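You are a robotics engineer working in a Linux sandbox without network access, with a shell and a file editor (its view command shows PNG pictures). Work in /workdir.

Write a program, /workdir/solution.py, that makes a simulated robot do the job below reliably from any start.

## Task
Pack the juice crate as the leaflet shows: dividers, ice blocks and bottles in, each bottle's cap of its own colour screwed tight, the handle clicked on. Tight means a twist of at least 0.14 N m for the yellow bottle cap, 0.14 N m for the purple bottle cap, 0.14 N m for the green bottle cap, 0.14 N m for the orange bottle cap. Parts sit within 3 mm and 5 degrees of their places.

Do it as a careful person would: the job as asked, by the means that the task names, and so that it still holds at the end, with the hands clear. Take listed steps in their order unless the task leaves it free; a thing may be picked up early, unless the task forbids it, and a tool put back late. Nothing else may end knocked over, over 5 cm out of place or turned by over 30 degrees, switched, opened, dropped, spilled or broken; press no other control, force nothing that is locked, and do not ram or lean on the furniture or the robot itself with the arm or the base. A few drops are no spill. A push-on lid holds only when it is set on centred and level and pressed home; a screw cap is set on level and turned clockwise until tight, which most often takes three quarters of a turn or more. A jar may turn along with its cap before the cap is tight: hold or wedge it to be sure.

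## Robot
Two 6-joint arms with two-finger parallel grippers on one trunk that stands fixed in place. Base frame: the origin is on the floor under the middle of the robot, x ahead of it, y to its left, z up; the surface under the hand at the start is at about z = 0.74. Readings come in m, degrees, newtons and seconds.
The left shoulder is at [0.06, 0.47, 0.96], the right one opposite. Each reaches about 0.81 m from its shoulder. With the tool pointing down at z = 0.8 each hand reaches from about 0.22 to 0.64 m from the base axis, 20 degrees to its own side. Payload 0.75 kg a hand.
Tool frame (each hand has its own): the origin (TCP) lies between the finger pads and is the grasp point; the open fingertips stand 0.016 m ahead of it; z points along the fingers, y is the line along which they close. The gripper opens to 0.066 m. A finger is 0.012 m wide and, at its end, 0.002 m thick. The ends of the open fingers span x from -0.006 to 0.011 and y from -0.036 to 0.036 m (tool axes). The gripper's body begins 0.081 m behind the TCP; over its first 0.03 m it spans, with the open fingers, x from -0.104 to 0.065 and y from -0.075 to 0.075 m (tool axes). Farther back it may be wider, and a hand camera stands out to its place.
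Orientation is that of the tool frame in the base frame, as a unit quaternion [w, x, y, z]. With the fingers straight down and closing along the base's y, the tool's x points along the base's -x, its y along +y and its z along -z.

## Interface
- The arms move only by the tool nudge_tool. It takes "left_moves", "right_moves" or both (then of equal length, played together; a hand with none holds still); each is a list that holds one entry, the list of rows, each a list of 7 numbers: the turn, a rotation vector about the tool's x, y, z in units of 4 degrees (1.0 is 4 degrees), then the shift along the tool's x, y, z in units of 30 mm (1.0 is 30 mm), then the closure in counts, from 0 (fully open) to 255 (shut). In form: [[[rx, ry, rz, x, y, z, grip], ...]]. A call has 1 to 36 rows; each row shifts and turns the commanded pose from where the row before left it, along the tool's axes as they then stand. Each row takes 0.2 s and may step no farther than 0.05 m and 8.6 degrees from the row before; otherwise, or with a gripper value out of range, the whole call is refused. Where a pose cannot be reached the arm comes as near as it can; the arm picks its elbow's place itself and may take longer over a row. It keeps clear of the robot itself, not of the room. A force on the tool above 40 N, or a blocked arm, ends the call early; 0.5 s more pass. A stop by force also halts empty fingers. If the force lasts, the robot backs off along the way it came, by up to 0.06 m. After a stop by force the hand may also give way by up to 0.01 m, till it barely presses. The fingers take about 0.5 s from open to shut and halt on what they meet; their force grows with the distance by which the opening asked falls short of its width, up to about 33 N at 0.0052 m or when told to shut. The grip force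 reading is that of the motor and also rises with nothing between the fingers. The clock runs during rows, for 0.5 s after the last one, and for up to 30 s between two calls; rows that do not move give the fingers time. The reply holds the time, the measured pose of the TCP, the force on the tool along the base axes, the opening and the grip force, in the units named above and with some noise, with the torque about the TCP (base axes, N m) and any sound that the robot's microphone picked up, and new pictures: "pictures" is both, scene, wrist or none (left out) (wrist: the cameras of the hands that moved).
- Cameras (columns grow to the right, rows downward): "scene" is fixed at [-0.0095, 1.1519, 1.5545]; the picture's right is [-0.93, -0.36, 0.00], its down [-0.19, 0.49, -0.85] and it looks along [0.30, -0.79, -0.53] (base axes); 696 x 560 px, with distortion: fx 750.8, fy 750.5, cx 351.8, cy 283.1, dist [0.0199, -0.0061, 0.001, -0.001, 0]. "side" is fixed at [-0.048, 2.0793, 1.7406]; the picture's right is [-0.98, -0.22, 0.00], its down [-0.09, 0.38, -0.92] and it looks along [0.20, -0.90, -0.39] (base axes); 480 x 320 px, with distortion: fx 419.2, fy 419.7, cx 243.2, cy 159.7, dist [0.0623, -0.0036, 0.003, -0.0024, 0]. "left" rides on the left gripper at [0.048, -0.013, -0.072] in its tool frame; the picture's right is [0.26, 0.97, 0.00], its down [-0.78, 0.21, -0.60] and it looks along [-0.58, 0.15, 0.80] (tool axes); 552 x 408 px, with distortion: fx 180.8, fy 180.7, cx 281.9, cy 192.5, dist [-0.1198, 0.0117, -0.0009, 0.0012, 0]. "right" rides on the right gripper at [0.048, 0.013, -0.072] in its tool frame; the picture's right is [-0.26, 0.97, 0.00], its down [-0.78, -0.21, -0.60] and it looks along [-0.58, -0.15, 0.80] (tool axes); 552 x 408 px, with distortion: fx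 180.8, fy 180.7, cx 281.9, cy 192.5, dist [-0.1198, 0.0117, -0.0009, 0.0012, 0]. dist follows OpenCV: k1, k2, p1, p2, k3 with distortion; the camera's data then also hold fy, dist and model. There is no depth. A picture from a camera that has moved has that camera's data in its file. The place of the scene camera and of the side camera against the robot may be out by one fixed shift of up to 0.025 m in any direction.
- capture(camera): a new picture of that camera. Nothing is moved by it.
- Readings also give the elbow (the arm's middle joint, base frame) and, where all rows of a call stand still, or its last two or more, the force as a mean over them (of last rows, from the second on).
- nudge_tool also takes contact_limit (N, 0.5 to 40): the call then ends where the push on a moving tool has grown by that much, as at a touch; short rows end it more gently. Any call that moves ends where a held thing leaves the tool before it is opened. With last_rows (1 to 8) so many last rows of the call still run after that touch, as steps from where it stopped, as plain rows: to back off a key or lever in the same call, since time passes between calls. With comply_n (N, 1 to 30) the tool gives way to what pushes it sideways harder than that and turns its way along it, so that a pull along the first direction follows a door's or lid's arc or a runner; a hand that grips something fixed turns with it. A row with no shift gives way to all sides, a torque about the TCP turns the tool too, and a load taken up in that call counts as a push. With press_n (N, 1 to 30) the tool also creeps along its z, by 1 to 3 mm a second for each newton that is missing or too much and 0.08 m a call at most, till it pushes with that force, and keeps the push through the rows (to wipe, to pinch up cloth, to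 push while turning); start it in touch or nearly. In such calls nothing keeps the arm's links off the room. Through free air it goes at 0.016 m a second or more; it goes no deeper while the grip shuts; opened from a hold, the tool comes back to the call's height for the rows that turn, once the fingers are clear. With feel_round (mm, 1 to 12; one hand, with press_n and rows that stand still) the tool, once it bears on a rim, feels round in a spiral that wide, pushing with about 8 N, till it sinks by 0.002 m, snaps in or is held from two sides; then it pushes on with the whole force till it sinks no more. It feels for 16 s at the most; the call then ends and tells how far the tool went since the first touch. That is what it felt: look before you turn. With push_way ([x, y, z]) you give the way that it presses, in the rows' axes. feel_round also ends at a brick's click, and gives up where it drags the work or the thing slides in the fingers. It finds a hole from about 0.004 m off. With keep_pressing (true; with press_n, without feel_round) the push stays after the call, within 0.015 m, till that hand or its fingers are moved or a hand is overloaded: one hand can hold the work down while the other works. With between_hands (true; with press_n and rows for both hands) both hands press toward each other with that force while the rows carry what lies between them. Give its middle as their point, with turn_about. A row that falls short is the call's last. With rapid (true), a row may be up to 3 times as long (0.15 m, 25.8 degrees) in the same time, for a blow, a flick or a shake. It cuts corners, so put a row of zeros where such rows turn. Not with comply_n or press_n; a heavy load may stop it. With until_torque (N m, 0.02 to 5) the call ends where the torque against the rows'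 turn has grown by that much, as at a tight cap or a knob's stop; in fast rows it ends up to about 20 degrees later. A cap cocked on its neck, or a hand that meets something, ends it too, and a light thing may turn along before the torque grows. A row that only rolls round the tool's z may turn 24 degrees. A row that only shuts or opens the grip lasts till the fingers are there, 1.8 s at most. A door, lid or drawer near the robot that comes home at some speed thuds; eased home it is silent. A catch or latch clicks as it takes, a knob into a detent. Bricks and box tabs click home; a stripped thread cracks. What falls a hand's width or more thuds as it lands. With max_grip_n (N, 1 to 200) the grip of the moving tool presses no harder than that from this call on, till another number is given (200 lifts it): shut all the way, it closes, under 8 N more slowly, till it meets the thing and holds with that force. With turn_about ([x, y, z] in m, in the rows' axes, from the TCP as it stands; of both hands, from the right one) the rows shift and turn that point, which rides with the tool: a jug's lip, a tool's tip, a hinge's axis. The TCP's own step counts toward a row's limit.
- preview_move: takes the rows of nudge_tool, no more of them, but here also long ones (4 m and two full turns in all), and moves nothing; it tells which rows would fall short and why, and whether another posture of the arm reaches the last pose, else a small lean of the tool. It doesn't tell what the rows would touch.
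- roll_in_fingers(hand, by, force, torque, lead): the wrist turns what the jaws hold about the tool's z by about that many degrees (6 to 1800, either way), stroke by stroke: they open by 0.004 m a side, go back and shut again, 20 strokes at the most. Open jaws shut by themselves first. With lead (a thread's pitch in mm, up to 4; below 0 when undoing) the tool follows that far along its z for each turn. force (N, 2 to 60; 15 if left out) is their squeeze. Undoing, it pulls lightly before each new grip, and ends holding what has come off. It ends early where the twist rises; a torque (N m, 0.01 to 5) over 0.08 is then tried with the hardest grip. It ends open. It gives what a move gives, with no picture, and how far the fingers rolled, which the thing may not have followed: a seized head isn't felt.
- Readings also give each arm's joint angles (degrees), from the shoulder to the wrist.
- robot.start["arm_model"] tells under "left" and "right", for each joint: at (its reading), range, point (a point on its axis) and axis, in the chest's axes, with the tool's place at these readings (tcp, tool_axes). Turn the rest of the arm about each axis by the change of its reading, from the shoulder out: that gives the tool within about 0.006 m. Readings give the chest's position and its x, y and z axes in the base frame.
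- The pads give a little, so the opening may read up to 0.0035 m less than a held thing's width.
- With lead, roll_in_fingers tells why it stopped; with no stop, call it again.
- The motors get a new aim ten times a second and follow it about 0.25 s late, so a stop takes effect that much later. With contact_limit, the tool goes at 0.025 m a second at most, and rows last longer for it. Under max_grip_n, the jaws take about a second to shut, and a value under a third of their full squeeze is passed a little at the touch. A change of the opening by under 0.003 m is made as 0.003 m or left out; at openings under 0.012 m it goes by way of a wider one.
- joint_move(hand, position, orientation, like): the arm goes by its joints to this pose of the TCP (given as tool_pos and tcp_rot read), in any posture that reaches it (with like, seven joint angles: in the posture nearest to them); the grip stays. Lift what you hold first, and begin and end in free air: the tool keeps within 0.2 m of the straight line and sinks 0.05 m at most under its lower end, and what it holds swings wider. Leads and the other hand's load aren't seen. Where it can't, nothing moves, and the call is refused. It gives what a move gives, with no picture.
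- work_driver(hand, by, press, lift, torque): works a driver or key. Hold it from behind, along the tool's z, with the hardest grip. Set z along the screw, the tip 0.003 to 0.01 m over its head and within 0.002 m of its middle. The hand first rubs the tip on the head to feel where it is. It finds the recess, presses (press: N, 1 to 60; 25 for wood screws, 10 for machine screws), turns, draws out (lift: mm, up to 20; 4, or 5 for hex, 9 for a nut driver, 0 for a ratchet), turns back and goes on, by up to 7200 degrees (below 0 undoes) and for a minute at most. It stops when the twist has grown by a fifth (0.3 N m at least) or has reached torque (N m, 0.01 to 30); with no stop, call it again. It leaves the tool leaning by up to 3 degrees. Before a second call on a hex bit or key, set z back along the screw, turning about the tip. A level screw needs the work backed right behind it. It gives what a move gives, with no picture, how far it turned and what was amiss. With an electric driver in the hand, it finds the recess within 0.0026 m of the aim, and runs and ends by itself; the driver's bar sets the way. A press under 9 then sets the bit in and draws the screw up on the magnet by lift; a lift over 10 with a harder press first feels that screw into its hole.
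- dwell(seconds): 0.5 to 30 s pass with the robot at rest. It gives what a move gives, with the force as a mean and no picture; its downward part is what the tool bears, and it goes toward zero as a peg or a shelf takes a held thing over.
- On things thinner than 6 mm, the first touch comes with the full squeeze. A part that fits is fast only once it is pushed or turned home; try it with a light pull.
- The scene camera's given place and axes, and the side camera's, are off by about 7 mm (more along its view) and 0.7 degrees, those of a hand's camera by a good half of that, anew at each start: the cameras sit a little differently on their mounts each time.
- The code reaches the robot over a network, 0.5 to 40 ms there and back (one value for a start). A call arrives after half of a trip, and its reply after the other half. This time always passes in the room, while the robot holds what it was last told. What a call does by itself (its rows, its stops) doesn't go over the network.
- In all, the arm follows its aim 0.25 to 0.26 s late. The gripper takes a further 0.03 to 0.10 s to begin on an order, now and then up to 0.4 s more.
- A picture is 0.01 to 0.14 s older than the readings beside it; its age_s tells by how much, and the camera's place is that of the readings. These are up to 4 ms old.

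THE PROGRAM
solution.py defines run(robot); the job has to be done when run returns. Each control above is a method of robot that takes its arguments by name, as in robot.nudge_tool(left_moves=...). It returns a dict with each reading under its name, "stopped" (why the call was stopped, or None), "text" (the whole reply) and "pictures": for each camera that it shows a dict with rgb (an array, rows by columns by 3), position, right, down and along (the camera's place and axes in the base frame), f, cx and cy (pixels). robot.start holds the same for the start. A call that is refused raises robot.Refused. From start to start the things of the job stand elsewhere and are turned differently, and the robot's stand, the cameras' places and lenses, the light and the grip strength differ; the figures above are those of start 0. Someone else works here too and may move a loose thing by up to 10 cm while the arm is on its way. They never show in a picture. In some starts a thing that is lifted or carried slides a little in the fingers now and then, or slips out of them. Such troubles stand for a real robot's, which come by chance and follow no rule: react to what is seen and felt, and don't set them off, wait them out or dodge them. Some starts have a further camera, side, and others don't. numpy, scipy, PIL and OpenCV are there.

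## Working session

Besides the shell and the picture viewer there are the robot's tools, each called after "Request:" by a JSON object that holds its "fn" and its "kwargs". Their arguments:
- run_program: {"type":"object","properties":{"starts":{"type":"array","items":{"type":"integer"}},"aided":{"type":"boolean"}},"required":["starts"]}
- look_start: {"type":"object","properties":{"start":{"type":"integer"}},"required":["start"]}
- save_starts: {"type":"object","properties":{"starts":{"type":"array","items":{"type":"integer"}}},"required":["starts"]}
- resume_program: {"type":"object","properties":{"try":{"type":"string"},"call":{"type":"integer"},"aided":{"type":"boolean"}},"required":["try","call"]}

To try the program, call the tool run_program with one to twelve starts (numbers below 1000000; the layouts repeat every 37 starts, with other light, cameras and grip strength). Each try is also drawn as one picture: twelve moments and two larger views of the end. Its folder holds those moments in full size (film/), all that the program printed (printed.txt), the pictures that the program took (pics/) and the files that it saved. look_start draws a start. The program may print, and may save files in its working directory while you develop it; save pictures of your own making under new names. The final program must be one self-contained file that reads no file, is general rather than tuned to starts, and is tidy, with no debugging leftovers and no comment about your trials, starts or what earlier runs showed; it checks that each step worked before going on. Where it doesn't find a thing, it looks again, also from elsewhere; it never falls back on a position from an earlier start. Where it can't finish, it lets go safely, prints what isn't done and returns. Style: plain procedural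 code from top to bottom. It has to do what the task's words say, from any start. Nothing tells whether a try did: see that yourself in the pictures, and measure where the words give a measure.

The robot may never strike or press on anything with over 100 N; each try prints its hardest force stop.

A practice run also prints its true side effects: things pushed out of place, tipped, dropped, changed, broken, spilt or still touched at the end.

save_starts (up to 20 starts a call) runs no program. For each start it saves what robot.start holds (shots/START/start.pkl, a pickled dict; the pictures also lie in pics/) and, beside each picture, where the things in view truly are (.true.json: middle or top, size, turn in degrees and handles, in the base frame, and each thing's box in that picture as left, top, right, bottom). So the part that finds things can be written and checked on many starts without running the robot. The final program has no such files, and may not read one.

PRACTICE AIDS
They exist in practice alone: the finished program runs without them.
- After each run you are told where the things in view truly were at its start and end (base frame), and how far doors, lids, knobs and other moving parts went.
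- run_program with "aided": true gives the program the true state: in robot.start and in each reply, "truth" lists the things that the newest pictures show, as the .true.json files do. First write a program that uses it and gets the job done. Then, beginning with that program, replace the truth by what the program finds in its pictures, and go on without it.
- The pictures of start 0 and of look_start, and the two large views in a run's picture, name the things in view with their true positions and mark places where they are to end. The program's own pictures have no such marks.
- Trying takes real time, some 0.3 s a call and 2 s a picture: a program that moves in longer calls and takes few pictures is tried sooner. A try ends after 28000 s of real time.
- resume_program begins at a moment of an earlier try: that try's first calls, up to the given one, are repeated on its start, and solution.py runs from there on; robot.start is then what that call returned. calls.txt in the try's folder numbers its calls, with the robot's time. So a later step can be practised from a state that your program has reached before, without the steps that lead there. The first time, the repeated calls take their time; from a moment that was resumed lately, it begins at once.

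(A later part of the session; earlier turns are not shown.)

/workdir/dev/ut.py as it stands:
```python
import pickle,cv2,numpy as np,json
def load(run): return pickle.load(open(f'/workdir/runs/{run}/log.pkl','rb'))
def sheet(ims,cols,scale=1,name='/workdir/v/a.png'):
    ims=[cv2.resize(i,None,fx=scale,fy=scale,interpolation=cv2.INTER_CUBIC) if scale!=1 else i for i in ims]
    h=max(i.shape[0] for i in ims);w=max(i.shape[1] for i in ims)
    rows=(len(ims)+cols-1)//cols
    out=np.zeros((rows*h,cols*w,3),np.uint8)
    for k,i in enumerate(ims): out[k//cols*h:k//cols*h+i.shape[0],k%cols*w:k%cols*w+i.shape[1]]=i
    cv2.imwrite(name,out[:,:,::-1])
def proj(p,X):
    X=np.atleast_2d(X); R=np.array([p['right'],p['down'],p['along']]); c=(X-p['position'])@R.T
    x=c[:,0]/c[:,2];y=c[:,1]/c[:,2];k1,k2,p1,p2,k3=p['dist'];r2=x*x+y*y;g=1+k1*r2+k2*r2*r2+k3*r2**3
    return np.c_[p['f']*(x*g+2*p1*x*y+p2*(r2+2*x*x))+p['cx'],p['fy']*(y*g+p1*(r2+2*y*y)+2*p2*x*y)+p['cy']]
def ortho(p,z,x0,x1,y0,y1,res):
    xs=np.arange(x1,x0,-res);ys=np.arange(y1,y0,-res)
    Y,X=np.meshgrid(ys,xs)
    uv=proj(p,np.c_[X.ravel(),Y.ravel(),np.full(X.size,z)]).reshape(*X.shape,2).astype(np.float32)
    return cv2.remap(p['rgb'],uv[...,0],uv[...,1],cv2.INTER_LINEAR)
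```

Request:
{"fn": "run_program", "kwargs": {"starts": [0,1,2,3,4,5], "aided": true}}

```text
start 0: the program ran to its end; ended at 85 s after 52 calls; force stops 0; side effects: none; picture: runs/004_start0/film.png
truly, at the start (base frame, m): juice crate middle [0.516, -0.005, 0.78], turned -179.0 degrees; short divider middle [0.463, 0.234, 0.775], turned -105.0 degrees; short divider middle [0.504, 0.223, 0.775], turned -105.0 degrees; long divider middle [0.544, 0.211, 0.775], turned -105.0 degrees; ice block middle [0.533, 0.524, 0.792], turned -147.0 degrees; ice block middle [0.309, 0.42, 0.792], turned 22.0 degrees; lemon juice bottle middle [0.514, -0.182, 0.8], turned 7.0 degrees; beetroot juice bottle middle [0.403, -0.352, 0.8], turned -16.0 degrees; apple juice bottle middle [0.591, -0.408, 0.8], turned -127.0 degrees; carrot juice bottle middle [0.33, -0.298, 0.8], turned -168.0 degrees; yellow bottle cap middle [0.319, -0.062, 0.748], turned 84.0 degrees; purple bottle cap middle [0.399, -0.191, 0.748], turned 66.0 degrees; green bottle cap middle [0.359, 0.22, 0.748], turned -174.0 degrees; orange bottle cap middle [0.479, -0.404, 0.748], turned 169.0 degrees; carrying handle middle [0.566, 0.362, 0.804], turned -7.0 degrees; divider rack middle [0.504, 0.223, 0.751], turned -105.0 degrees
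truly, at the end (base frame, m): juice crate middle [0.418, 0.056, 0.78], turned -179.0 degrees; short divider middle [0.44, 0.242, 0.775], turned -104.0 degrees; short divider middle [0.483, 0.232, 0.775], turned -103.0 degrees; long divider middle [0.524, 0.222, 0.775], turned -103.0 degrees; ice block middle [0.533, 0.524, 0.792], turned -147.0 degrees; ice block middle [0.309, 0.42, 0.792], turned 22.0 degrees; lemon juice bottle middle [0.514, -0.182, 0.8], turned 7.0 degrees; beetroot juice bottle middle [0.403, -0.352, 0.8], turned -16.0 degrees; apple juice bottle middle [0.591, -0.408, 0.8], turned -127.0 degrees; carrot juice bottle middle [0.33, -0.298, 0.8], turned -168.0 degrees; yellow bottle cap middle [0.319, -0.062, 0.748], turned 84.0 degrees; purple bottle cap middle [0.399, -0.191, 0.748], turned 66.0 degrees; green bottle cap middle [0.359, 0.22, 0.748], turned -174.0 degrees; orange bottle cap middle [0.479, -0.404, 0.748], turned 169.0 degrees; carrying handle middle [0.566, 0.362, 0.804], turned -7.0 degrees; divider rack middle [0.483, 0.232, 0.751], turned -104.0 degrees
2, -5.6]
left_mean force: [0.13, -0.41, -5.65]
left_torque: [0.14, 0.13, -0.02]
left_width: 0.0096
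left_finger_force: 32.8
left_joint angles: [51.1, 37.3, 0.0, 80.2, -13.5, 56.2, 57.7]
left_elbow: [0.2042, 0.292, 1.1629]
right_tool_pos: [0.2967, -0.3506, 1.1011]
right_tcp_rot: [0.174, 0.001, 0.985, 0.009]
right_force: [-1.1, -0.3, -0.5]
right_mean force: [-0.85, -0.25, -0.48]
right_torque: [0.04, -0.03, -0.02]
right_width: 0.066
right_finger_force: 0.0
right_joint angles: [34.6, -29.0, 0.0, 111.8, -10.5, 80.2, 34.8]
right_elbow: [-0.0169, -0.523, 1.251]
left joints allow a turn about the tool's z of: [230.0, -110.0]
chest position: [-0.0, -0.0001, 0.96]
chest axes: [[1.0, 0.0, -0.0001], [0.0, 1.0, 0.0], [0.0001, 0.0, 1.0]]
lift left t 67.3 cmd [0.36   0.1045 0.852 ] err mm [ -0.7   3.1 -14.3] deg [ 1.17  1.45 -0.08] F [2.8, -3.5, -6.0] T [0.26, 0.24, 0.01] w 0.0096 stop None wall 2.7
down left t 69.6 cmd [0.36   0.1045 0.802 ] err mm [ 1.  -2.4  5.1] deg [-0.6   0.07  0.15] F [-0.8, 0.6, 5.5] T [0.14, 0.32, 0.05] w 0.0096 stop None wall 2.5
open left t 71.4 cmd [0.36   0.1045 0.802 ] err mm [ 1.8 -2.7  4.7] deg [-0.73 -0.17  0.25] F [0.0, -1.5, 1.2] T [0.07, 0.03, 0.02] w 0.0406 stop None wall 1.1
up left t 72.7 cmd [0.36   0.1045 0.902 ] err mm [ -2.7   2.9 -10. ] deg [0.64 0.64 0.43] F [0.2, 0.2, -1.9] T [-0.06, -0.04, -0.03] w 0.0406 stop None wall 0.6
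a left t 76.4 cmd [0.463 0.234 0.9  ] err mm [-3.9  0.3 -0.2] deg [-0.76  0.43  0.3 ] F [-2.7, 2.8, -0.8] T [-0.05, -0.01, -0.01] w 0.0276 stop None wall 1.4
pre left t 77.6 cmd [0.4708 0.263  0.845 ] err mm [-0.5 -3.6  3.8] deg [-0.85 -0.22  0.21] F [0.3, -0.8, 1.0] T [0.03, 0.05, 0.03] w 0.0276 stop None wall 1.2
pre left t 78.5 cmd [0.4708 0.263  0.795 ] err mm [-0.9 -3.1  5.1] deg [-0.75 -0.15  0.05] F [1.1, -0.6, 0.2] T [0.07, 0.07, 0.02] w 0.0276 stop None wall 0.8
grip left t 80.2 cmd [0.4708 0.263  0.795 ] err mm [-1.1 -3.6  3.8] deg [-1.08 -0.1   0.05] F [1.5, -0.6, 5.4] T [-0.01, 0.02, -0.06] w 0.0038 stop None wall 1.5
drag left t 82.2 cmd [0.4408 0.271  0.795 ] err mm [ 7.9 -3.7  4.2] deg [-1.32 -0.72  0.46] F [5.4, -1.9, 7.1] T [-0.07, -0.08, 0.0] w 0.0038 stop None wall 2.5
open left t 83.9 cmd [0.4408 0.271  0.795 ] err mm [ 1.7 -2.8  0.6] deg [-0.89  0.04  0.21] F [1.0, -0.6, 0.6] T [-0.01, 0.02, 0.02] w 0.0268 stop None wall 0.8
up left t 85.2 cmd [0.4408 0.271  0.895 ] err mm [ -3.1  -1.  -12.7] deg [-0.2   1.58 -0.21] F [0.3, 0.0, -2.0] T [-0.03, -0.05, 0.0] w 0.0268 stop None wall 1.7

start 1: the program ran to its end; ended at 28 s after 16 calls; force stops 0; side effects: none; picture: runs/004_start1/film.png
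truly, at the start (base frame, m): juice crate middle [0.471, -0.054, 0.78], turned 80.0 degrees; short divider middle [0.49, 0.342, 0.775], turned -118.0 degrees; short divider middle [0.527, 0.322, 0.775], turned -118.0 degrees; long divider middle [0.565, 0.303, 0.775], turned -118.0 degrees; ice block middle [0.662, 0.275, 0.792], turned -68.0 degrees; ice block middle [0.582, 0.181, 0.792], turned 78.0 degrees; lemon juice bottle middle [0.414, -0.345, 0.8], turned 166.0 degrees; beetroot juice bottle middle [0.592, -0.388, 0.8], turned 6.0 degrees; apple juice bottle middle [0.663, -0.292, 0.8], turned -60.0 degrees; carrot juice bottle middle [0.492, -0.288, 0.8], turned -170.0 degrees; yellow bottle cap middle [0.622, -0.137, 0.748], turned -162.0 degrees; purple bottle cap middle [0.336, -0.007, 0.748], turned 178.0 degrees; green bottle cap middle [0.347, 0.181, 0.748], turned -169.0 degrees; orange bottle cap middle [0.292, -0.158, 0.748], turned 30.0 degrees; carrying handle middle [0.566, 0.457, 0.804], turned 12.0 degrees; divider rack middle [0.527, 0.322, 0.751], turned -118.0 degrees
truly, at the end (base frame, m): juice crate middle [0.471, -0.054, 0.78], turned 80.0 degrees; short divider middle [0.49, 0.342, 0.775], turned -118.0 degrees; short divider middle [0.527, 0.322, 0.775], turned -118.0 degrees; long divider middle [0.565, 0.303, 0.775], turned -118.0 degrees; ice block middle [0.662, 0.275, 0.792], turned -68.0 degrees; ice block middle [0.582, 0.181, 0.792], turned 78.0 degrees; lemon juice bottle middle [0.414, -0.345, 0.8], turned 166.0 degrees; beetroot juice bottle middle [0.592, -0.388, 0.8], turned 6.0 degrees; apple juice bottle middle [0.663, -0.292, 0.8], turned -60.0 degrees; carrot juice bottle middle [0.492, -0.288, 0.8], turned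 -170.0 degrees; yellow bottle cap middle [0.622, -0.137, 0.748], turned -162.0 degrees; purple bottle cap middle [0.336, -0.007, 0.748], turned 178.0 degrees; green bottle cap middle [0.347, 0.181, 0.748], turned -169.0 degrees; orange bottle cap middle [0.292, -0.158, 0.748], turned 30.0 degrees; carrying handle middle [0.566, 0.457, 0.804], turned 12.0 degrees; divider rack middle [0.527, 0.322, 0.751], turned -118.0 degrees
a right t 2.3 cmd [ 0.35 -0.35  1.1 ] err mm [-0.7  0.1 -2.1] deg [ 0.66  0.59 -0.13] F [2.0, 1.2, 0.3] T [0.0, 0.05, -0.01] w 0.0659 stop None wall 1.2
a left t 4.4 cmd [0.35 0.35 1.1 ] err mm [ 1.1 -3.1  0.2] deg [-0.48  0.27  0.31] F [2.0, -0.8, 0.7] T [0.0, 0.06, 0.05] w 0.0659 stop None wall 1.0
fing right t 6.0 cmd [ 0.35 -0.35  1.1 ] err mm [-0.5 -0.7 -2.3] deg [ 0.51  0.48 -0.06] F [1.4, 0.9, 0.9] T [-0.02, 0.03, -0.02] w 0.0659 stop None wall 1.1
fing left t 7.5 cmd [0.35 0.35 1.1 ] err mm [ 1.  -2.6 -0.3] deg [-0.44  0.27  0.21] F [1.7, -1.8, 0.9] T [0.01, 0.04, 0.07] w 0.0659 stop None wall 1.6
fing right t 9.2 cmd [ 0.35 -0.35  1.1 ] err mm [-0.1 -1.4 -2.4] deg [ 0.4   0.38 -0.1 ] F [1.0, 0.8, 0.0] T [-0.02, -0.01, -0.02] w 0.053 stop None wall 1.5
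fing left t 10.7 cmd [0.35 0.35 1.1 ] err mm [ 1.  -2.1 -0.4] deg [-0.19  0.23  0.18] F [2.2, -0.4, 0.1] T [0.01, 0.02, -0.04] w 0.053 stop None wall 1.2
fing right t 12.4 cmd [ 0.35 -0.35  1.1 ] err mm [-0.2 -1.5 -2.5] deg [ 0.4   0.38 -0.1 ] F [0.6, 0.2, 0.5] T [-0.03, 0.0, -0.02] w 0.04 stop None wall 1.2
fing left t 14.1 cmd [0.35 0.35 1.1 ] err mm [ 0.9 -1.8 -0.6] deg [-0.08  0.12  0.22] F [1.8, -0.5, 0.7] T [-0.05, 0.03, -0.01] w 0.04 stop None wall 1.6
fing right t 15.8 cmd [ 0.35 -0.35  1.1 ] err mm [-0.3 -1.5 -2.6] deg [ 0.4   0.38 -0.1 ] F [1.1, 0.4, 0.4] T [-0.04, -0.02, -0.01] w 0.027 stop None wall 1.5
fing left t 17.6 cmd [0.35 0.35 1.1 ] err mm [ 0.9 -1.9 -0.8] deg [-0.23  0.12  0.28] F [1.2, -1.5, 1.8] T [0.04, 0.07, 0.06] w 0.027 stop None wall 1.3
fing right t 19.1 cmd [ 0.35 -0.35  1.1 ] err mm [-0.5 -1.6 -2.6] deg [ 0.4   0.38 -0.1 ] F [0.8, 1.0, 0.0] T [-0.01, 0.02, 0.01] w 0.0141 stop None wall 1.6
fing left t 20.6 cmd [0.35 0.35 1.1 ] err mm [ 0.2 -1.8 -1.2] deg [-0.12  0.27  0.32] F [-0.5, 0.0, -0.2] T [-0.03, -0.07, -0.04] w 0.0141 stop None wall 1.2
fing right t 22.3 cmd [ 0.35 -0.35  1.1 ] err mm [-0.6 -1.6 -2.7] deg [ 0.4   0.38 -0.1 ] F [0.4, 0.4, 0.0] T [-0.02, 0.02, -0.01] w 0.0 stop None wall 1.2
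fing left t 24.0 cmd [0.35 0.35 1.1 ] err mm [ 0.3 -1.9 -1. ] deg [-0.19  0.23  0.18] F [0.5, -1.0, 0.0] T [0.06, 0.07, 0.02] w 0.0 stop None wall 1.6
fing right t 25.9 cmd [ 0.35 -0.35  1.1 ] err mm [-1.  -1.5 -2.8] deg [ 0.55  0.38 -0.17] F [0.1, 0.9, 0.9] T [-0.03, 0.03, -0.03] w 0.0659 stop None wall 1.7
fing left t 27.9 cmd [0.35 0.35 1.1 ] err mm [ 0.3 -1.8 -0.9] deg [-0.19  0.23  0.18] F [1.0, -0.2, 0.7] T [-0.03, 0.03, -0.01] w 0.0659 stop None wall 1.4

start 2: the program ran to its end; ended at 28 s after 16 calls; force stops 0; side effects: none; picture: runs/004_start2/film.png
truly, at the start (base frame, m): juice crate middle [0.544, 0.02, 0.78], turned -87.0 degrees; short divider middle [0.422, 0.248, 0.775], turned -92.0 degrees; short divider middle [0.464, 0.246, 0.775], turned -92.0 degrees; long divider middle [0.506, 0.244, 0.775], turned -92.0 degrees; ice block middle [0.524, 0.503, 0.792], turned -141.0 degrees; ice block middle [0.328, 0.205, 0.792], turned -100.0 degrees; lemon juice bottle middle [0.573, -0.278, 0.8], turned -96.0 degrees; beetroot juice bottle middle [0.333, -0.115, 0.8], turned -108.0 degrees; apple juice bottle middle [0.478, -0.331, 0.8], turned -165.0 degrees; carrot juice bottle middle [0.337, -0.308, 0.8], turned 19.0 degrees; yellow bottle cap middle [0.296, 0.14, 0.748], turned 171.0 degrees; purple bottle cap middle [0.606, -0.369, 0.748], turned -22.0 degrees; green bottle cap middle [0.455, -0.204, 0.748], turned -173.0 degrees; orange bottle cap middle [0.34, 0.069, 0.748], turned -123.0 degrees; carrying handle middle [0.523, 0.388, 0.804], turned 3.0 degrees; divider rack middle [0.464, 0.246, 0.751], turned -92.0 degrees
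truly, at the end (base frame, m): juice crate middle [0.544, 0.02, 0.78], turned -87.0 degrees; short divider middle [0.422, 0.248, 0.775], turned -92.0 degrees; short divider middle [0.464, 0.246, 0.775], turned -92.0 degrees; long divider middle [0.506, 0.244, 0.775], turned -92.0 degrees; ice block middle [0.524, 0.503, 0.792], turned -141.0 degrees; ice block middle [0.328, 0.205, 0.792], turned -100.0 degrees; lemon juice bottle middle [0.573, -0.278, 0.8], turned -96.0 degrees; beetroot juice bottle middle [0.333, -0.115, 0.8], turned -108.0 degrees; apple juice bottle middle [0.478, -0.331, 0.8], turned -165.0 degrees; carrot juice bottle middle [0.337, -0.308, 0.8], turned 19.0 degrees; yellow bottle cap middle [0.296, 0.14, 0.748], turned 171.0 degrees; purple bottle cap middle [0.606, -0.369, 0.748], turned -22.0 degrees; green bottle cap middle [0.455, -0.204, 0.748], turned -173.0 degrees; orange bottle cap middle [0.34, 0.069, 0.748], turned -123.0 degrees; carrying handle middle [0.523, 0.388, 0.804], turned 3.0 degrees; divider rack middle [0.464, 0.246, 0.751], turned -92.0 degrees
a right t 1.9 cmd [ 0.35 -0.35  1.1 ] err mm [-1.  -0.8 -0.6] deg [ 0.04  0.23 -0.11] F [1.2, 0.8, 2.0] T [-0.04, 0.06, -0.04] w 0.066 stop None wall 1.1
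a left t 4.5 cmd [0.35 0.35 1.1 ] err mm [-2.2 -1.6 -0.5] deg [-0.4   0.48  0.1 ] F [1.2, -1.4, 2.2] T [0.02, 0.07, 0.02] w 0.066 stop None wall 1.2
fing right t 6.0 cmd [ 0.35 -0.35  1.1 ] err mm [-1.9 -0.8 -1.3] deg [ 0.08  0.01 -0.22] F [0.7, 0.1, 0.4] T [-0.03, 0.06, -0.01] w 0.066 stop None wall 1.4
fing left t 7.5 cmd [0.35 0.35 1.1 ] err mm [-2.2 -0.9 -1.4] deg [-0.66  0.01  0.13] F [0.4, -0.5, 0.7] T [-0.01, 0.03, 0.03] w 0.066 stop None wall 1.7
fing right t 9.2 cmd [ 0.35 -0.35  1.1 ] err mm [-1.9 -1.1 -1.3] deg [-0.03 -0.13 -0.25] F [1.1, -0.5, 0.4] T [0.0, 0.0, 0.04] w 0.053 stop None wall 1.7
fing left t 10.9 cmd [0.35 0.35 1.1 ] err mm [-2.4 -0.7 -1.6] deg [-0.62  0.12  0.02] F [0.8, -1.1, 1.8] T [0.03, 0.01, 0.04] w 0.053 stop None wall 1.4
fing right t 12.7 cmd [ 0.35 -0.35  1.1 ] err mm [-2.1 -0.5 -1. ] deg [ 0.01 -0.24 -0.36] F [0.7, 0.4, 1.4] T [0.01, 0.01, -0.02] w 0.0401 stop None wall 1.5
fing left t 14.4 cmd [0.35 0.35 1.1 ] err mm [-2.6 -0.4 -1.9] deg [-0.62  0.12  0.02] F [0.6, -1.0, 1.3] T [0.04, 0.04, 0.04] w 0.0401 stop None wall 1.4
fing right t 16.1 cmd [ 0.35 -0.35  1.1 ] err mm [-2.8  0.1 -1.5] deg [-0.08  0.01  0.22] F [0.1, -0.5, 0.5] T [-0.01, 0.0, -0.02] w 0.0269 stop None wall 1.3
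fing left t 17.8 cmd [0.35 0.35 1.1 ] err mm [-2.8 -0.3 -2.1] deg [-0.55  0.12  0.17] F [1.8, -0.3, 0.3] T [-0.01, 0.05, 0.01] w 0.0269 stop None wall 1.5
fing right t 19.5 cmd [ 0.35 -0.35  1.1 ] err mm [-2.8 -0.1 -1.4] deg [-0.04  0.01  0.11] F [0.6, 0.5, 0.7] T [-0.03, 0.1, -0.02] w 0.0139 stop None wall 1.8
fing left t 21.2 cmd [0.35 0.35 1.1 ] err mm [-2.9 -0.3 -2. ] deg [-0.55  0.12  0.17] F [0.3, -0.4, -0.7] T [0.05, -0.04, -0.01] w 0.0139 stop None wall 1.7
fing right t 23.0 cmd [ 0.35 -0.35  1.1 ] err mm [-2.7 -0.4 -1.4] deg [-0.19 -0.13  0.18] F [0.2, 0.7, 0.4] T [-0.01, 0.05, -0.01] w 0.0 stop None wall 1.5
fing left t 24.5 cmd [0.35 0.35 1.1 ] err mm [-2.5  0.2 -1.6] deg [-0.37 -0.13  0.35] F [1.8, -0.1, -0.7] T [-0.07, -0.02, 0.0] w 0.0 stop None wall 1.6
fing right t 26.4 cmd [ 0.35 -0.35  1.1 ] err mm [-2.9 -0.9 -1.7] deg [ 0.08  0.12 -0.22] F [0.1, 0.6, -0.2] T [0.05, -0.06, 0.03] w 0.066 stop None wall 1.3
fing left t 28.3 cmd [0.35 0.35 1.1 ] err mm [-3.  0. -2.] deg [-0.47  0.12 -0.05] F [0.5, 0.7, 0.0] T [0.0, 0.08, 0.04] w 0.066 stop None wall 1.3

start 3: the program ran to its end; ended at 29 s after 16 calls; force stops 0; side effects: none; picture: runs/004_start3/film.png
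truly, at the start (base frame, m): juice crate middle [0.533, 0.014, 0.78], turned -87.0 degrees; short divider middle [0.492, 0.303, 0.775], turned -92.0 degrees; short divider middle [0.534, 0.301, 0.775], turned -92.0 degrees; long divider middle [0.576, 0.3, 0.775], turned -92.0 degrees; ice block middle [0.302, 0.105, 0.792], turned 174.0 degrees; ice block middle [0.424, 0.199, 0.792], turned 71.0 degrees; lemon juice bottle middle [0.496, -0.353, 0.8], turned -81.0 degrees; beetroot juice bottle middle [0.536, -0.173, 0.8], turned 0.0 degrees; apple juice bottle middle [0.341, -0.03, 0.8], turned -108.0 degrees; carrot juice bottle middle [0.473, -0.467, 0.8], turned -118.0 degrees; yellow bottle cap middle [0.511, 0.176, 0.748], turned -13.0 degrees; purple bottle cap middle [0.405, 0.042, 0.748], turned 84.0 degrees; green bottle cap middle [0.377, 0.111, 0.748], turned -142.0 degrees; orange bottle cap middle [0.353, -0.374, 0.748], turned 154.0 degrees; carrying handle middle [0.437, 0.475, 0.804], turned 15.0 degrees
truly, at the end (base frame, m): juice crate middle [0.533, 0.014, 0.78], turned -87.0 degrees; short divider middle [0.492, 0.303, 0.775], turned -92.0 degrees; short divider middle [0.534, 0.301, 0.775], turned -92.0 degrees; long divider middle [0.576, 0.3, 0.775], turned -92.0 degrees; ice block middle [0.302, 0.105, 0.792], turned 174.0 degrees; ice block middle [0.424, 0.199, 0.792], turned 71.0 degrees; lemon juice bottle middle [0.496, -0.353, 0.8], turned -81.0 degrees; beetroot juice bottle middle [0.536, -0.173, 0.8], turned 0.0 degrees; apple juice bottle middle [0.341, -0.03, 0.8], turned -108.0 degrees; carrot juice bottle middle [0.473, -0.467, 0.8], turned -118.0 degrees; yellow bottle cap middle [0.511, 0.176, 0.748], turned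 -13.0 degrees; purple bottle cap middle [0.405, 0.042, 0.748], turned 84.0 degrees; green bottle cap middle [0.377, 0.111, 0.748], turned -142.0 degrees; orange bottle cap middle [0.353, -0.374, 0.748], turned 154.0 degrees; carrying handle middle [0.437, 0.475, 0.804], turned 15.0 degrees; divider rack middle [0.534, 0.301, 0.751], turned -92.0 degrees
a right t 2.2 cmd [ 0.35 -0.35  1.1 ] err mm [-0.7 -0.6 -1.4] deg [ 0.44  0.48 -0.21] F [1.4, 0.7, 1.5] T [0.01, 0.03, -0.02] w 0.0659 stop None wall 1.1
a left t 4.7 cmd [0.35 0.35 1.1 ] err mm [-0.3 -1.  -2.8] deg [-0.59  0.27  0.27] F [1.4, -0.6, 1.0] T [0.0, 0.07, 0.07] w 0.0659 stop None wall 1.2
fing right t 6.2 cmd [ 0.35 -0.35  1.1 ] err mm [-1.  -1.1 -1.5] deg [0.36 0.27 0.01] F [1.7, 1.3, 0.4] T [-0.01, 0.03, -0.01] w 0.0659 stop None wall 1.5
fing left t 7.8 cmd [0.35 0.35 1.1 ] err mm [-0.4 -0.8 -3.5] deg [-0.55  0.27  0.17] F [2.0, -1.7, 2.1] T [0.0, 0.05, 0.02] w 0.0659 stop None wall 1.9
fing right t 9.5 cmd [ 0.35 -0.35  1.1 ] err mm [-1.3 -1.4 -1.5] deg [0.36 0.27 0.01] F [0.3, 1.2, -0.3] T [0.0, -0.03, -0.04] w 0.0529 stop None wall 1.5
fing left t 11.3 cmd [0.35 0.35 1.1 ] err mm [-0.5 -0.1 -3.6] deg [-0.55  0.12  0.17] F [1.5, -0.4, 1.4] T [0.02, 0.09, 0.06] w 0.0529 stop None wall 1.6
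fing right t 13.0 cmd [ 0.35 -0.35  1.1 ] err mm [-1.4 -1.6 -1.5] deg [0.36 0.27 0.01] F [1.1, 1.0, 0.9] T [0.04, -0.02, 0.01] w 0.04 stop None wall 1.6
fing left t 14.8 cmd [0.35 0.35 1.1 ] err mm [-0.8  0.4 -4. ] deg [-0.4   0.23  0.1 ] F [0.8, -0.5, -0.9] T [-0.01, -0.1, -0.06] w 0.04 stop None wall 1.3
fing right t 16.5 cmd [ 0.35 -0.35  1.1 ] err mm [-1.4 -1.7 -1.4] deg [0.36 0.27 0.01] F [0.7, 0.9, -0.6] T [0.0, 0.01, -0.02] w 0.027 stop None wall 1.6
fing left t 18.3 cmd [0.35 0.35 1.1 ] err mm [-0.7  0.4 -4.1] deg [-0.59  0.27  0.27] F [1.4, -0.3, 0.2] T [0.03, 0.04, 0.02] w 0.027 stop None wall 1.7
fing right t 20.0 cmd [ 0.35 -0.35  1.1 ] err mm [-1.4 -1.7 -1.3] deg [ 0.4   0.23 -0.1 ] F [0.2, 1.0, -0.8] T [-0.02, 0.02, -0.01] w 0.014 stop None wall 1.3
fing left t 21.8 cmd [0.35 0.35 1.1 ] err mm [-0.2  0.9 -3.5] deg [-0.59  0.01  0.27] F [0.8, -0.1, 2.1] T [-0.01, 0.07, 0.06] w 0.014 stop None wall 1.6
fing right t 23.5 cmd [ 0.35 -0.35  1.1 ] err mm [-1.3 -1.8 -1.2] deg [ 0.4   0.23 -0.1 ] F [0.1, 1.3, 0.2] T [-0.01, 0.04, -0.03] w 0.0 stop None wall 1.6
fing left t 25.3 cmd [0.35 0.35 1.1 ] err mm [-0.8  0.3 -4.1] deg [-0.32  0.12 -0.12] F [1.1, -1.2, 0.1] T [-0.03, -0.02, -0.02] w 0.0 stop None wall 1.8
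fing right t 27.2 cmd [ 0.35 -0.35  1.1 ] err mm [-1.3 -1.9 -1.1] deg [ 0.4   0.23 -0.1 ] F [0.8, -0.2, 0.5] T [0.01, 0.0, -0.05] w 0.0659 stop None wall 1.3
fing left t 29.2 cmd [0.35 0.35 1.1 ] err mm [-1.   0.6 -4.4] deg [-0.62  0.38  0.02] F [0.7, -0.7, 0.3] T [0.05, -0.02, 0.02] w 0.0659 stop None wall 1.3

start 4: the program ran to its end; ended at 28 s after 16 calls; force stops 0; side effects: none; picture: runs/004_start4/film.png
truly, at the start (base frame, m): juice crate middle [0.475, 0.054, 0.78], turned 90.0 degrees; short divider middle [0.568, 0.273, 0.775], turned -84.0 degrees; short divider middle [0.609, 0.278, 0.775], turned -84.0 degrees; long divider middle [0.651, 0.282, 0.775], turned -84.0 degrees; ice block middle [0.418, 0.325, 0.792], turned 2.0 degrees; ice block middle [0.402, 0.515, 0.792], turned 117.0 degrees; lemon juice bottle middle [0.592, -0.453, 0.8], turned -107.0 degrees; beetroot juice bottle middle [0.413, -0.155, 0.8], turned 144.0 degrees; apple juice bottle middle [0.684, -0.214, 0.8], turned 66.0 degrees; carrot juice bottle middle [0.548, -0.137, 0.8], turned 169.0 degrees; yellow bottle cap middle [0.322, -0.334, 0.748], turned -93.0 degrees; purple bottle cap middle [0.351, -0.015, 0.748], turned -101.0 degrees; green bottle cap middle [0.317, -0.112, 0.748], turned 2.0 degrees; orange bottle cap middle [0.365, 0.14, 0.748], turned 89.0 degrees; carrying handle middle [0.434, 0.419, 0.804], turned -10.0 degrees; divider rack middle [0.609, 0.278, 0.751], turned -84.0 degrees
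truly, at the end (base frame, m): juice crate middle [0.475, 0.054, 0.78], turned 90.0 degrees; short divider middle [0.568, 0.273, 0.775], turned -84.0 degrees; short divider middle [0.609, 0.278, 0.775], turned -84.0 degrees; long divider middle [0.651, 0.282, 0.775], turned -84.0 degrees; ice block middle [0.418, 0.325, 0.792], turned 2.0 degrees; ice block middle [0.402, 0.515, 0.792], turned 117.0 degrees; lemon juice bottle middle [0.592, -0.453, 0.8], turned -107.0 degrees; beetroot juice bottle middle [0.413, -0.155, 0.8], turned 144.0 degrees; apple juice bottle middle [0.684, -0.214, 0.8], turned 66.0 degrees; carrot juice bottle middle [0.548, -0.137, 0.8], turned 169.0 degrees; yellow bottle cap middle [0.322, -0.334, 0.748], turned -93.0 degrees; purple bottle cap middle [0.351, -0.015, 0.748], turned -101.0 degrees; green bottle cap middle [0.317, -0.112, 0.748], turned 2.0 degrees; orange bottle cap middle [0.365, 0.14, 0.748], turned 89.0 degrees; carrying handle middle [0.434, 0.419, 0.804], turned -10.0 degrees; divider rack middle [0.609, 0.278, 0.751], turned -84.0 degrees
a right t 1.8 cmd [ 0.35 -0.35  1.1 ] err mm [-1.5  2.1 -0.3] deg [ 0.4   0.48 -0.1 ] F [0.8, 1.1, 1.6] T [-0.01, 0.05, -0.01] w 0.0661 stop None wall 0.9
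a left t 4.3 cmd [0.35 0.35 1.1 ] err mm [-1.1 -1.  -0.4] deg [-0.44  0.27  0.21] F [1.3, -0.9, 1.3] T [0.03, 0.06, 0.0] w 0.0661 stop None wall 1.4
fing right t 5.8 cmd [ 0.35 -0.35  1.1 ] err mm [-1.4  1.5 -0.8] deg [ 0.25  0.38 -0.03] F [1.8, 1.0, 1.4] T [0.0, 0.06, -0.02] w 0.0661 stop None wall 1.5
fing left t 7.3 cmd [0.35 0.35 1.1 ] err mm [-1.4  0.  -1.3] deg [-0.33  0.12  0.24] F [1.4, -0.6, 1.0] T [0.04, 0.07, 0.02] w 0.0661 stop None wall 1.7
fing right t 9.1 cmd [ 0.35 -0.35  1.1 ] err mm [-1.4  1.1 -1. ] deg [ 0.25  0.38 -0.03] F [0.9, 0.9, 0.5] T [0.01, 0.05, 0.0] w 0.0528 stop None wall 1.2
fing left t 10.8 cmd [0.35 0.35 1.1 ] err mm [-1.2  0.2 -1.3] deg [-0.5   0.23 -0.3 ] F [1.1, -1.0, 1.0] T [0.01, 0.05, 0.01] w 0.0528 stop None wall 1.5
fing right t 12.5 cmd [ 0.35 -0.35  1.1 ] err mm [-1.6  0.7 -1. ] deg [ 0.25  0.38 -0.03] F [0.6, -0.6, -0.7] T [0.05, -0.03, 0.0] w 0.0399 stop None wall 1.5
fing left t 14.2 cmd [0.35 0.35 1.1 ] err mm [-1.4  0.1 -1. ] deg [-0.55 -0.13  0.17] F [0.3, 0.3, -0.2] T [-0.01, -0.03, 0.03] w 0.0399 stop None wall 1.8
fing right t 16.0 cmd [ 0.35 -0.35  1.1 ] err mm [-1.  -0.8 -1.5] deg [-0.03  0.12 -0.25] F [0.9, 1.4, 1.6] T [-0.03, 0.02, -0.02] w 0.027 stop None wall 1.5
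fing left t 17.5 cmd [0.35 0.35 1.1 ] err mm [-1.6  0.1 -1.3] deg [-0.55  0.01  0.17] F [1.1, -0.3, -0.6] T [-0.03, -0.06, -0.03] w 0.027 stop None wall 1.2
fing right t 19.2 cmd [ 0.35 -0.35  1.1 ] err mm [-1.3 -0.5 -1.7] deg [ 0.08  0.12 -0.22] F [0.0, 1.0, -0.4] T [0.02, -0.06, 0.0] w 0.0141 stop None wall 1.2
fing left t 20.9 cmd [0.35 0.35 1.1 ] err mm [-2.2  0.2 -1.2] deg [-0.55  0.23  0.17] F [0.1, 0.1, 0.3] T [0.0, -0.06, -0.01] w 0.0141 stop None wall 1.5
fing right t 22.7 cmd [ 0.35 -0.35  1.1 ] err mm [-1.8 -0.2 -1.6] deg [ 0.19  0.23 -0.18] F [0.6, 0.7, -1.1] T [-0.01, -0.03, -0.02] w 0.0 stop None wall 1.6
fing left t 24.4 cmd [0.35 0.35 1.1 ] err mm [-1.6  0.6 -0.6] deg [-0.33  0.01  0.24] F [1.3, -0.4, 0.8] T [-0.02, 0.03, -0.02] w 0.0 stop None wall 1.3
fing right t 26.3 cmd [ 0.35 -0.35  1.1 ] err mm [-2.  -0.1 -1.5] deg [ 0.33  0.27 -0.24] F [-0.7, 0.6, -0.1] T [-0.02, -0.01, 0.01] w 0.0661 stop None wall 1.9
fing left t 28.3 cmd [0.35 0.35 1.1 ] err mm [-1.6  0.8 -0.6] deg [-0.33 -0.13  0.24] F [0.4, -0.4, 0.3] T [0.0, 0.01, 0.01] w 0.0657 stop None wall 1.5

start 5: the program ran to its end; ended at 28 s after 16 calls; force stops 0; side effects: none; picture: runs/004_start5/film.png
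truly, at the start (base frame, m): juice crate middle [0.57, -0.009, 0.78], turned 104.0 degrees; short divider middle [0.485, 0.259, 0.775], turned -107.0 degrees; short divider middle [0.525, 0.247, 0.775], turned -107.0 degrees; long divider middle [0.566, 0.235, 0.775], turned -107.0 degrees; ice block middle [0.408, -0.015, 0.792], turned -155.0 degrees; ice block middle [0.334, 0.329, 0.792], turned 116.0 degrees; lemon juice bottle middle [0.408, -0.434, 0.8], turned 130.0 degrees; beetroot juice bottle middle [0.359, -0.303, 0.8], turned 65.0 degrees; apple juice bottle middle [0.503, -0.349, 0.8], turned 6.0 degrees; carrot juice bottle middle [0.55, -0.18, 0.8], turned 102.0 degrees; yellow bottle cap middle [0.278, 0.062, 0.748], turned -97.0 degrees; purple bottle cap middle [0.424, -0.221, 0.748], turned -23.0 degrees; green bottle cap middle [0.358, -0.166, 0.748], turned 80.0 degrees; orange bottle cap middle [0.414, 0.124, 0.748], turned -138.0 degrees; carrying handle middle [0.57, 0.459, 0.804], turned -34.0 degrees; divider rack middle [0.525, 0.247, 0.751], turned -107.0 degrees
truly, at the end (base frame, m): juice crate middle [0.57, -0.009, 0.78], turned 104.0 degrees; short divider middle [0.485, 0.259, 0.775], turned -107.0 degrees; short divider middle [0.525, 0.247, 0.775], turned -107.0 degrees; long divider middle [0.566, 0.235, 0.775], turned -107.0 degrees; ice block middle [0.408, -0.015, 0.792], turned -155.0 degrees; ice block middle [0.334, 0.329, 0.792], turned 116.0 degrees; lemon juice bottle middle [0.408, -0.434, 0.8], turned 130.0 degrees; beetroot juice bottle middle [0.359, -0.303, 0.8], turned 65.0 degrees; apple juice bottle middle [0.503, -0.349, 0.8], turned 6.0 degrees; carrot juice bottle middle [0.55, -0.18, 0.8], turned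 102.0 degrees; yellow bottle cap middle [0.278, 0.062, 0.748], turned -97.0 degrees; purple bottle cap middle [0.424, -0.221, 0.748], turned -23.0 degrees; green bottle cap middle [0.358, -0.166, 0.748], turned 80.0 degrees; orange bottle cap middle [0.414, 0.124, 0.748], turned -138.0 degrees; carrying handle middle [0.57, 0.459, 0.804], turned -34.0 degrees; divider rack middle [0.525, 0.247, 0.751], turned -107.0 degrees
a right t 1.8 cmd [ 0.35 -0.35  1.1 ] err mm [ 0.2  0.6 -0.2] deg [ 0.4   0.27 -0.1 ] F [1.6, 0.5, 0.8] T [0.0, 0.02, -0.03] w 0.066 stop None wall 1.0
a left t 4.5 cmd [0.35 0.35 1.1 ] err mm [-0.1 -0.9  0.2] deg [-0.66  0.38  0.13] F [1.4, -0.7, 0.8] T [0.03, 0.07, 0.01] w 0.066 stop None wall 1.7
fing right t 6.0 cmd [ 0.35 -0.35  1.1 ] err mm [ 0.   0.2 -0.5] deg [ 0.4   0.27 -0.1 ] F [1.4, 0.3, 1.2] T [-0.02, 0.05, -0.03] w 0.066 stop None wall 1.2
fing left t 7.5 cmd [0.35 0.35 1.1 ] err mm [-0.1 -0.5 -0.3] deg [-0.62  0.38  0.02] F [1.7, -0.6, 0.9] T [0.04, 0.01, 0.01] w 0.066 stop None wall 1.5
fing right t 9.2 cmd [ 0.35 -0.35  1.1 ] err mm [ 0.3  0.3 -0.3] deg [ 0.33 -0.13 -0.24] F [0.8, 0.6, 0.2] T [-0.01, 0.08, -0.05] w 0.053 stop None wall 1.2
fing left t 11.0 cmd [0.35 0.35 1.1 ] err mm [-0.2  0.3 -0.3] deg [-0.4   0.23  0.1 ] F [1.6, -0.7, -0.3] T [-0.05, -0.02, -0.03] w 0.053 stop None wall 1.5
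fing right t 12.7 cmd [ 0.35 -0.35  1.1 ] err mm [ 0.2  0.2 -0.3] deg [ 0.19 -0.24 -0.18] F [0.0, 0.0, 0.7] T [0.06, 0.0, 0.01] w 0.0399 stop None wall 1.4
fing left t 14.4 cmd [0.35 0.35 1.1 ] err mm [-0.7 -0.3 -0.7] deg [-0.66  0.38  0.13] F [1.3, -1.4, 1.0] T [0.03, 0.03, 0.03] w 0.0399 stop None wall 1.4
fing right t 16.1 cmd [ 0.35 -0.35  1.1 ] err mm [ 0.2  0.2 -0.2] deg [ 0.08 -0.35 -0.22] F [1.5, 0.6, -0.9] T [0.06, -0.03, 0.05] w 0.027 stop None wall 1.2
fing left t 17.9 cmd [0.35 0.35 1.1 ] err mm [-0.4  0.5 -0.5] deg [-0.51  0.23  0.06] F [0.5, -0.2, 0.5] T [-0.04, -0.02, -0.02] w 0.027 stop None wall 1.2
fing right t 19.4 cmd [ 0.35 -0.35  1.1 ] err mm [-0.4  0.9 -1. ] deg [0.18 0.01 0.19] F [0.8, 1.7, 0.8] T [-0.09, 0.05, 0.01] w 0.0139 stop None wall 1.4
fing left t 21.1 cmd [0.35 0.35 1.1 ] err mm [-1.  -0.2 -0.8] deg [-0.66  0.23  0.13] F [0.4, -1.5, 0.9] T [0.07, -0.02, 0.03] w 0.0139 stop None wall 1.1
fing right t 22.9 cmd [ 0.35 -0.35  1.1 ] err mm [-0.6  0.7 -1. ] deg [0.18 0.01 0.19] F [0.6, 1.0, -0.1] T [0.03, -0.04, 0.03] w 0.0 stop None wall 1.1
fing left t 24.4 cmd [0.35 0.35 1.1 ] err mm [-0.7  0.3 -0.4] deg [-0.44  0.12  0.21] F [0.8, 0.4, 0.2] T [-0.06, -0.01, -0.02] w 0.0 stop None wall 1.2
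fing right t 26.3 cmd [ 0.35 -0.35  1.1 ] err mm [-0.8  0.6 -1.1] deg [0.22 0.01 0.08] F [0.7, 0.2, -0.1] T [0.06, -0.05, 0.02] w 0.0658 stop None wall 1.7
fing left t 28.2 cmd [0.35 0.35 1.1 ] err mm [-1.5  0.5 -0.8] deg [-0.59  0.38  0.27] F [1.0, 0.5, 0.3] T [-0.04, -0.05, -0.06] w 0.0658 stop None wall 1.2
```

```bash
cd /workdir/dev; python3 -c "
from ut import *
L=load('004_start0')
a=[r['pictures']['right']['rgb'] for t,r in L if t=='hand']
b=[r['pictures']['scene']['rgb'] for t,r in L if t=='hands']
gam=lambda i:(255*(i/255.)**0.6).astype(np.uint8)
sheet([cv2.resize(gam(i[::-1,::-1][100:408,120:428]),(400,400),interpolation=cv2.INTER_CUBIC) for i in a]+[cv2.resize(gam(i[110:310,330:530]),(400,400),interpolation=cv2.INTER_CUBIC) for i in b],5,1)
f=[r['pictures']['left']['rgb'] for t,r in L if t=='fing' and r['hand']=='left']
sheet([gam(f[0]),gam(f[3])],2,1.8,'/workdir/v/b.png')
"
```

```text
(no output)
```

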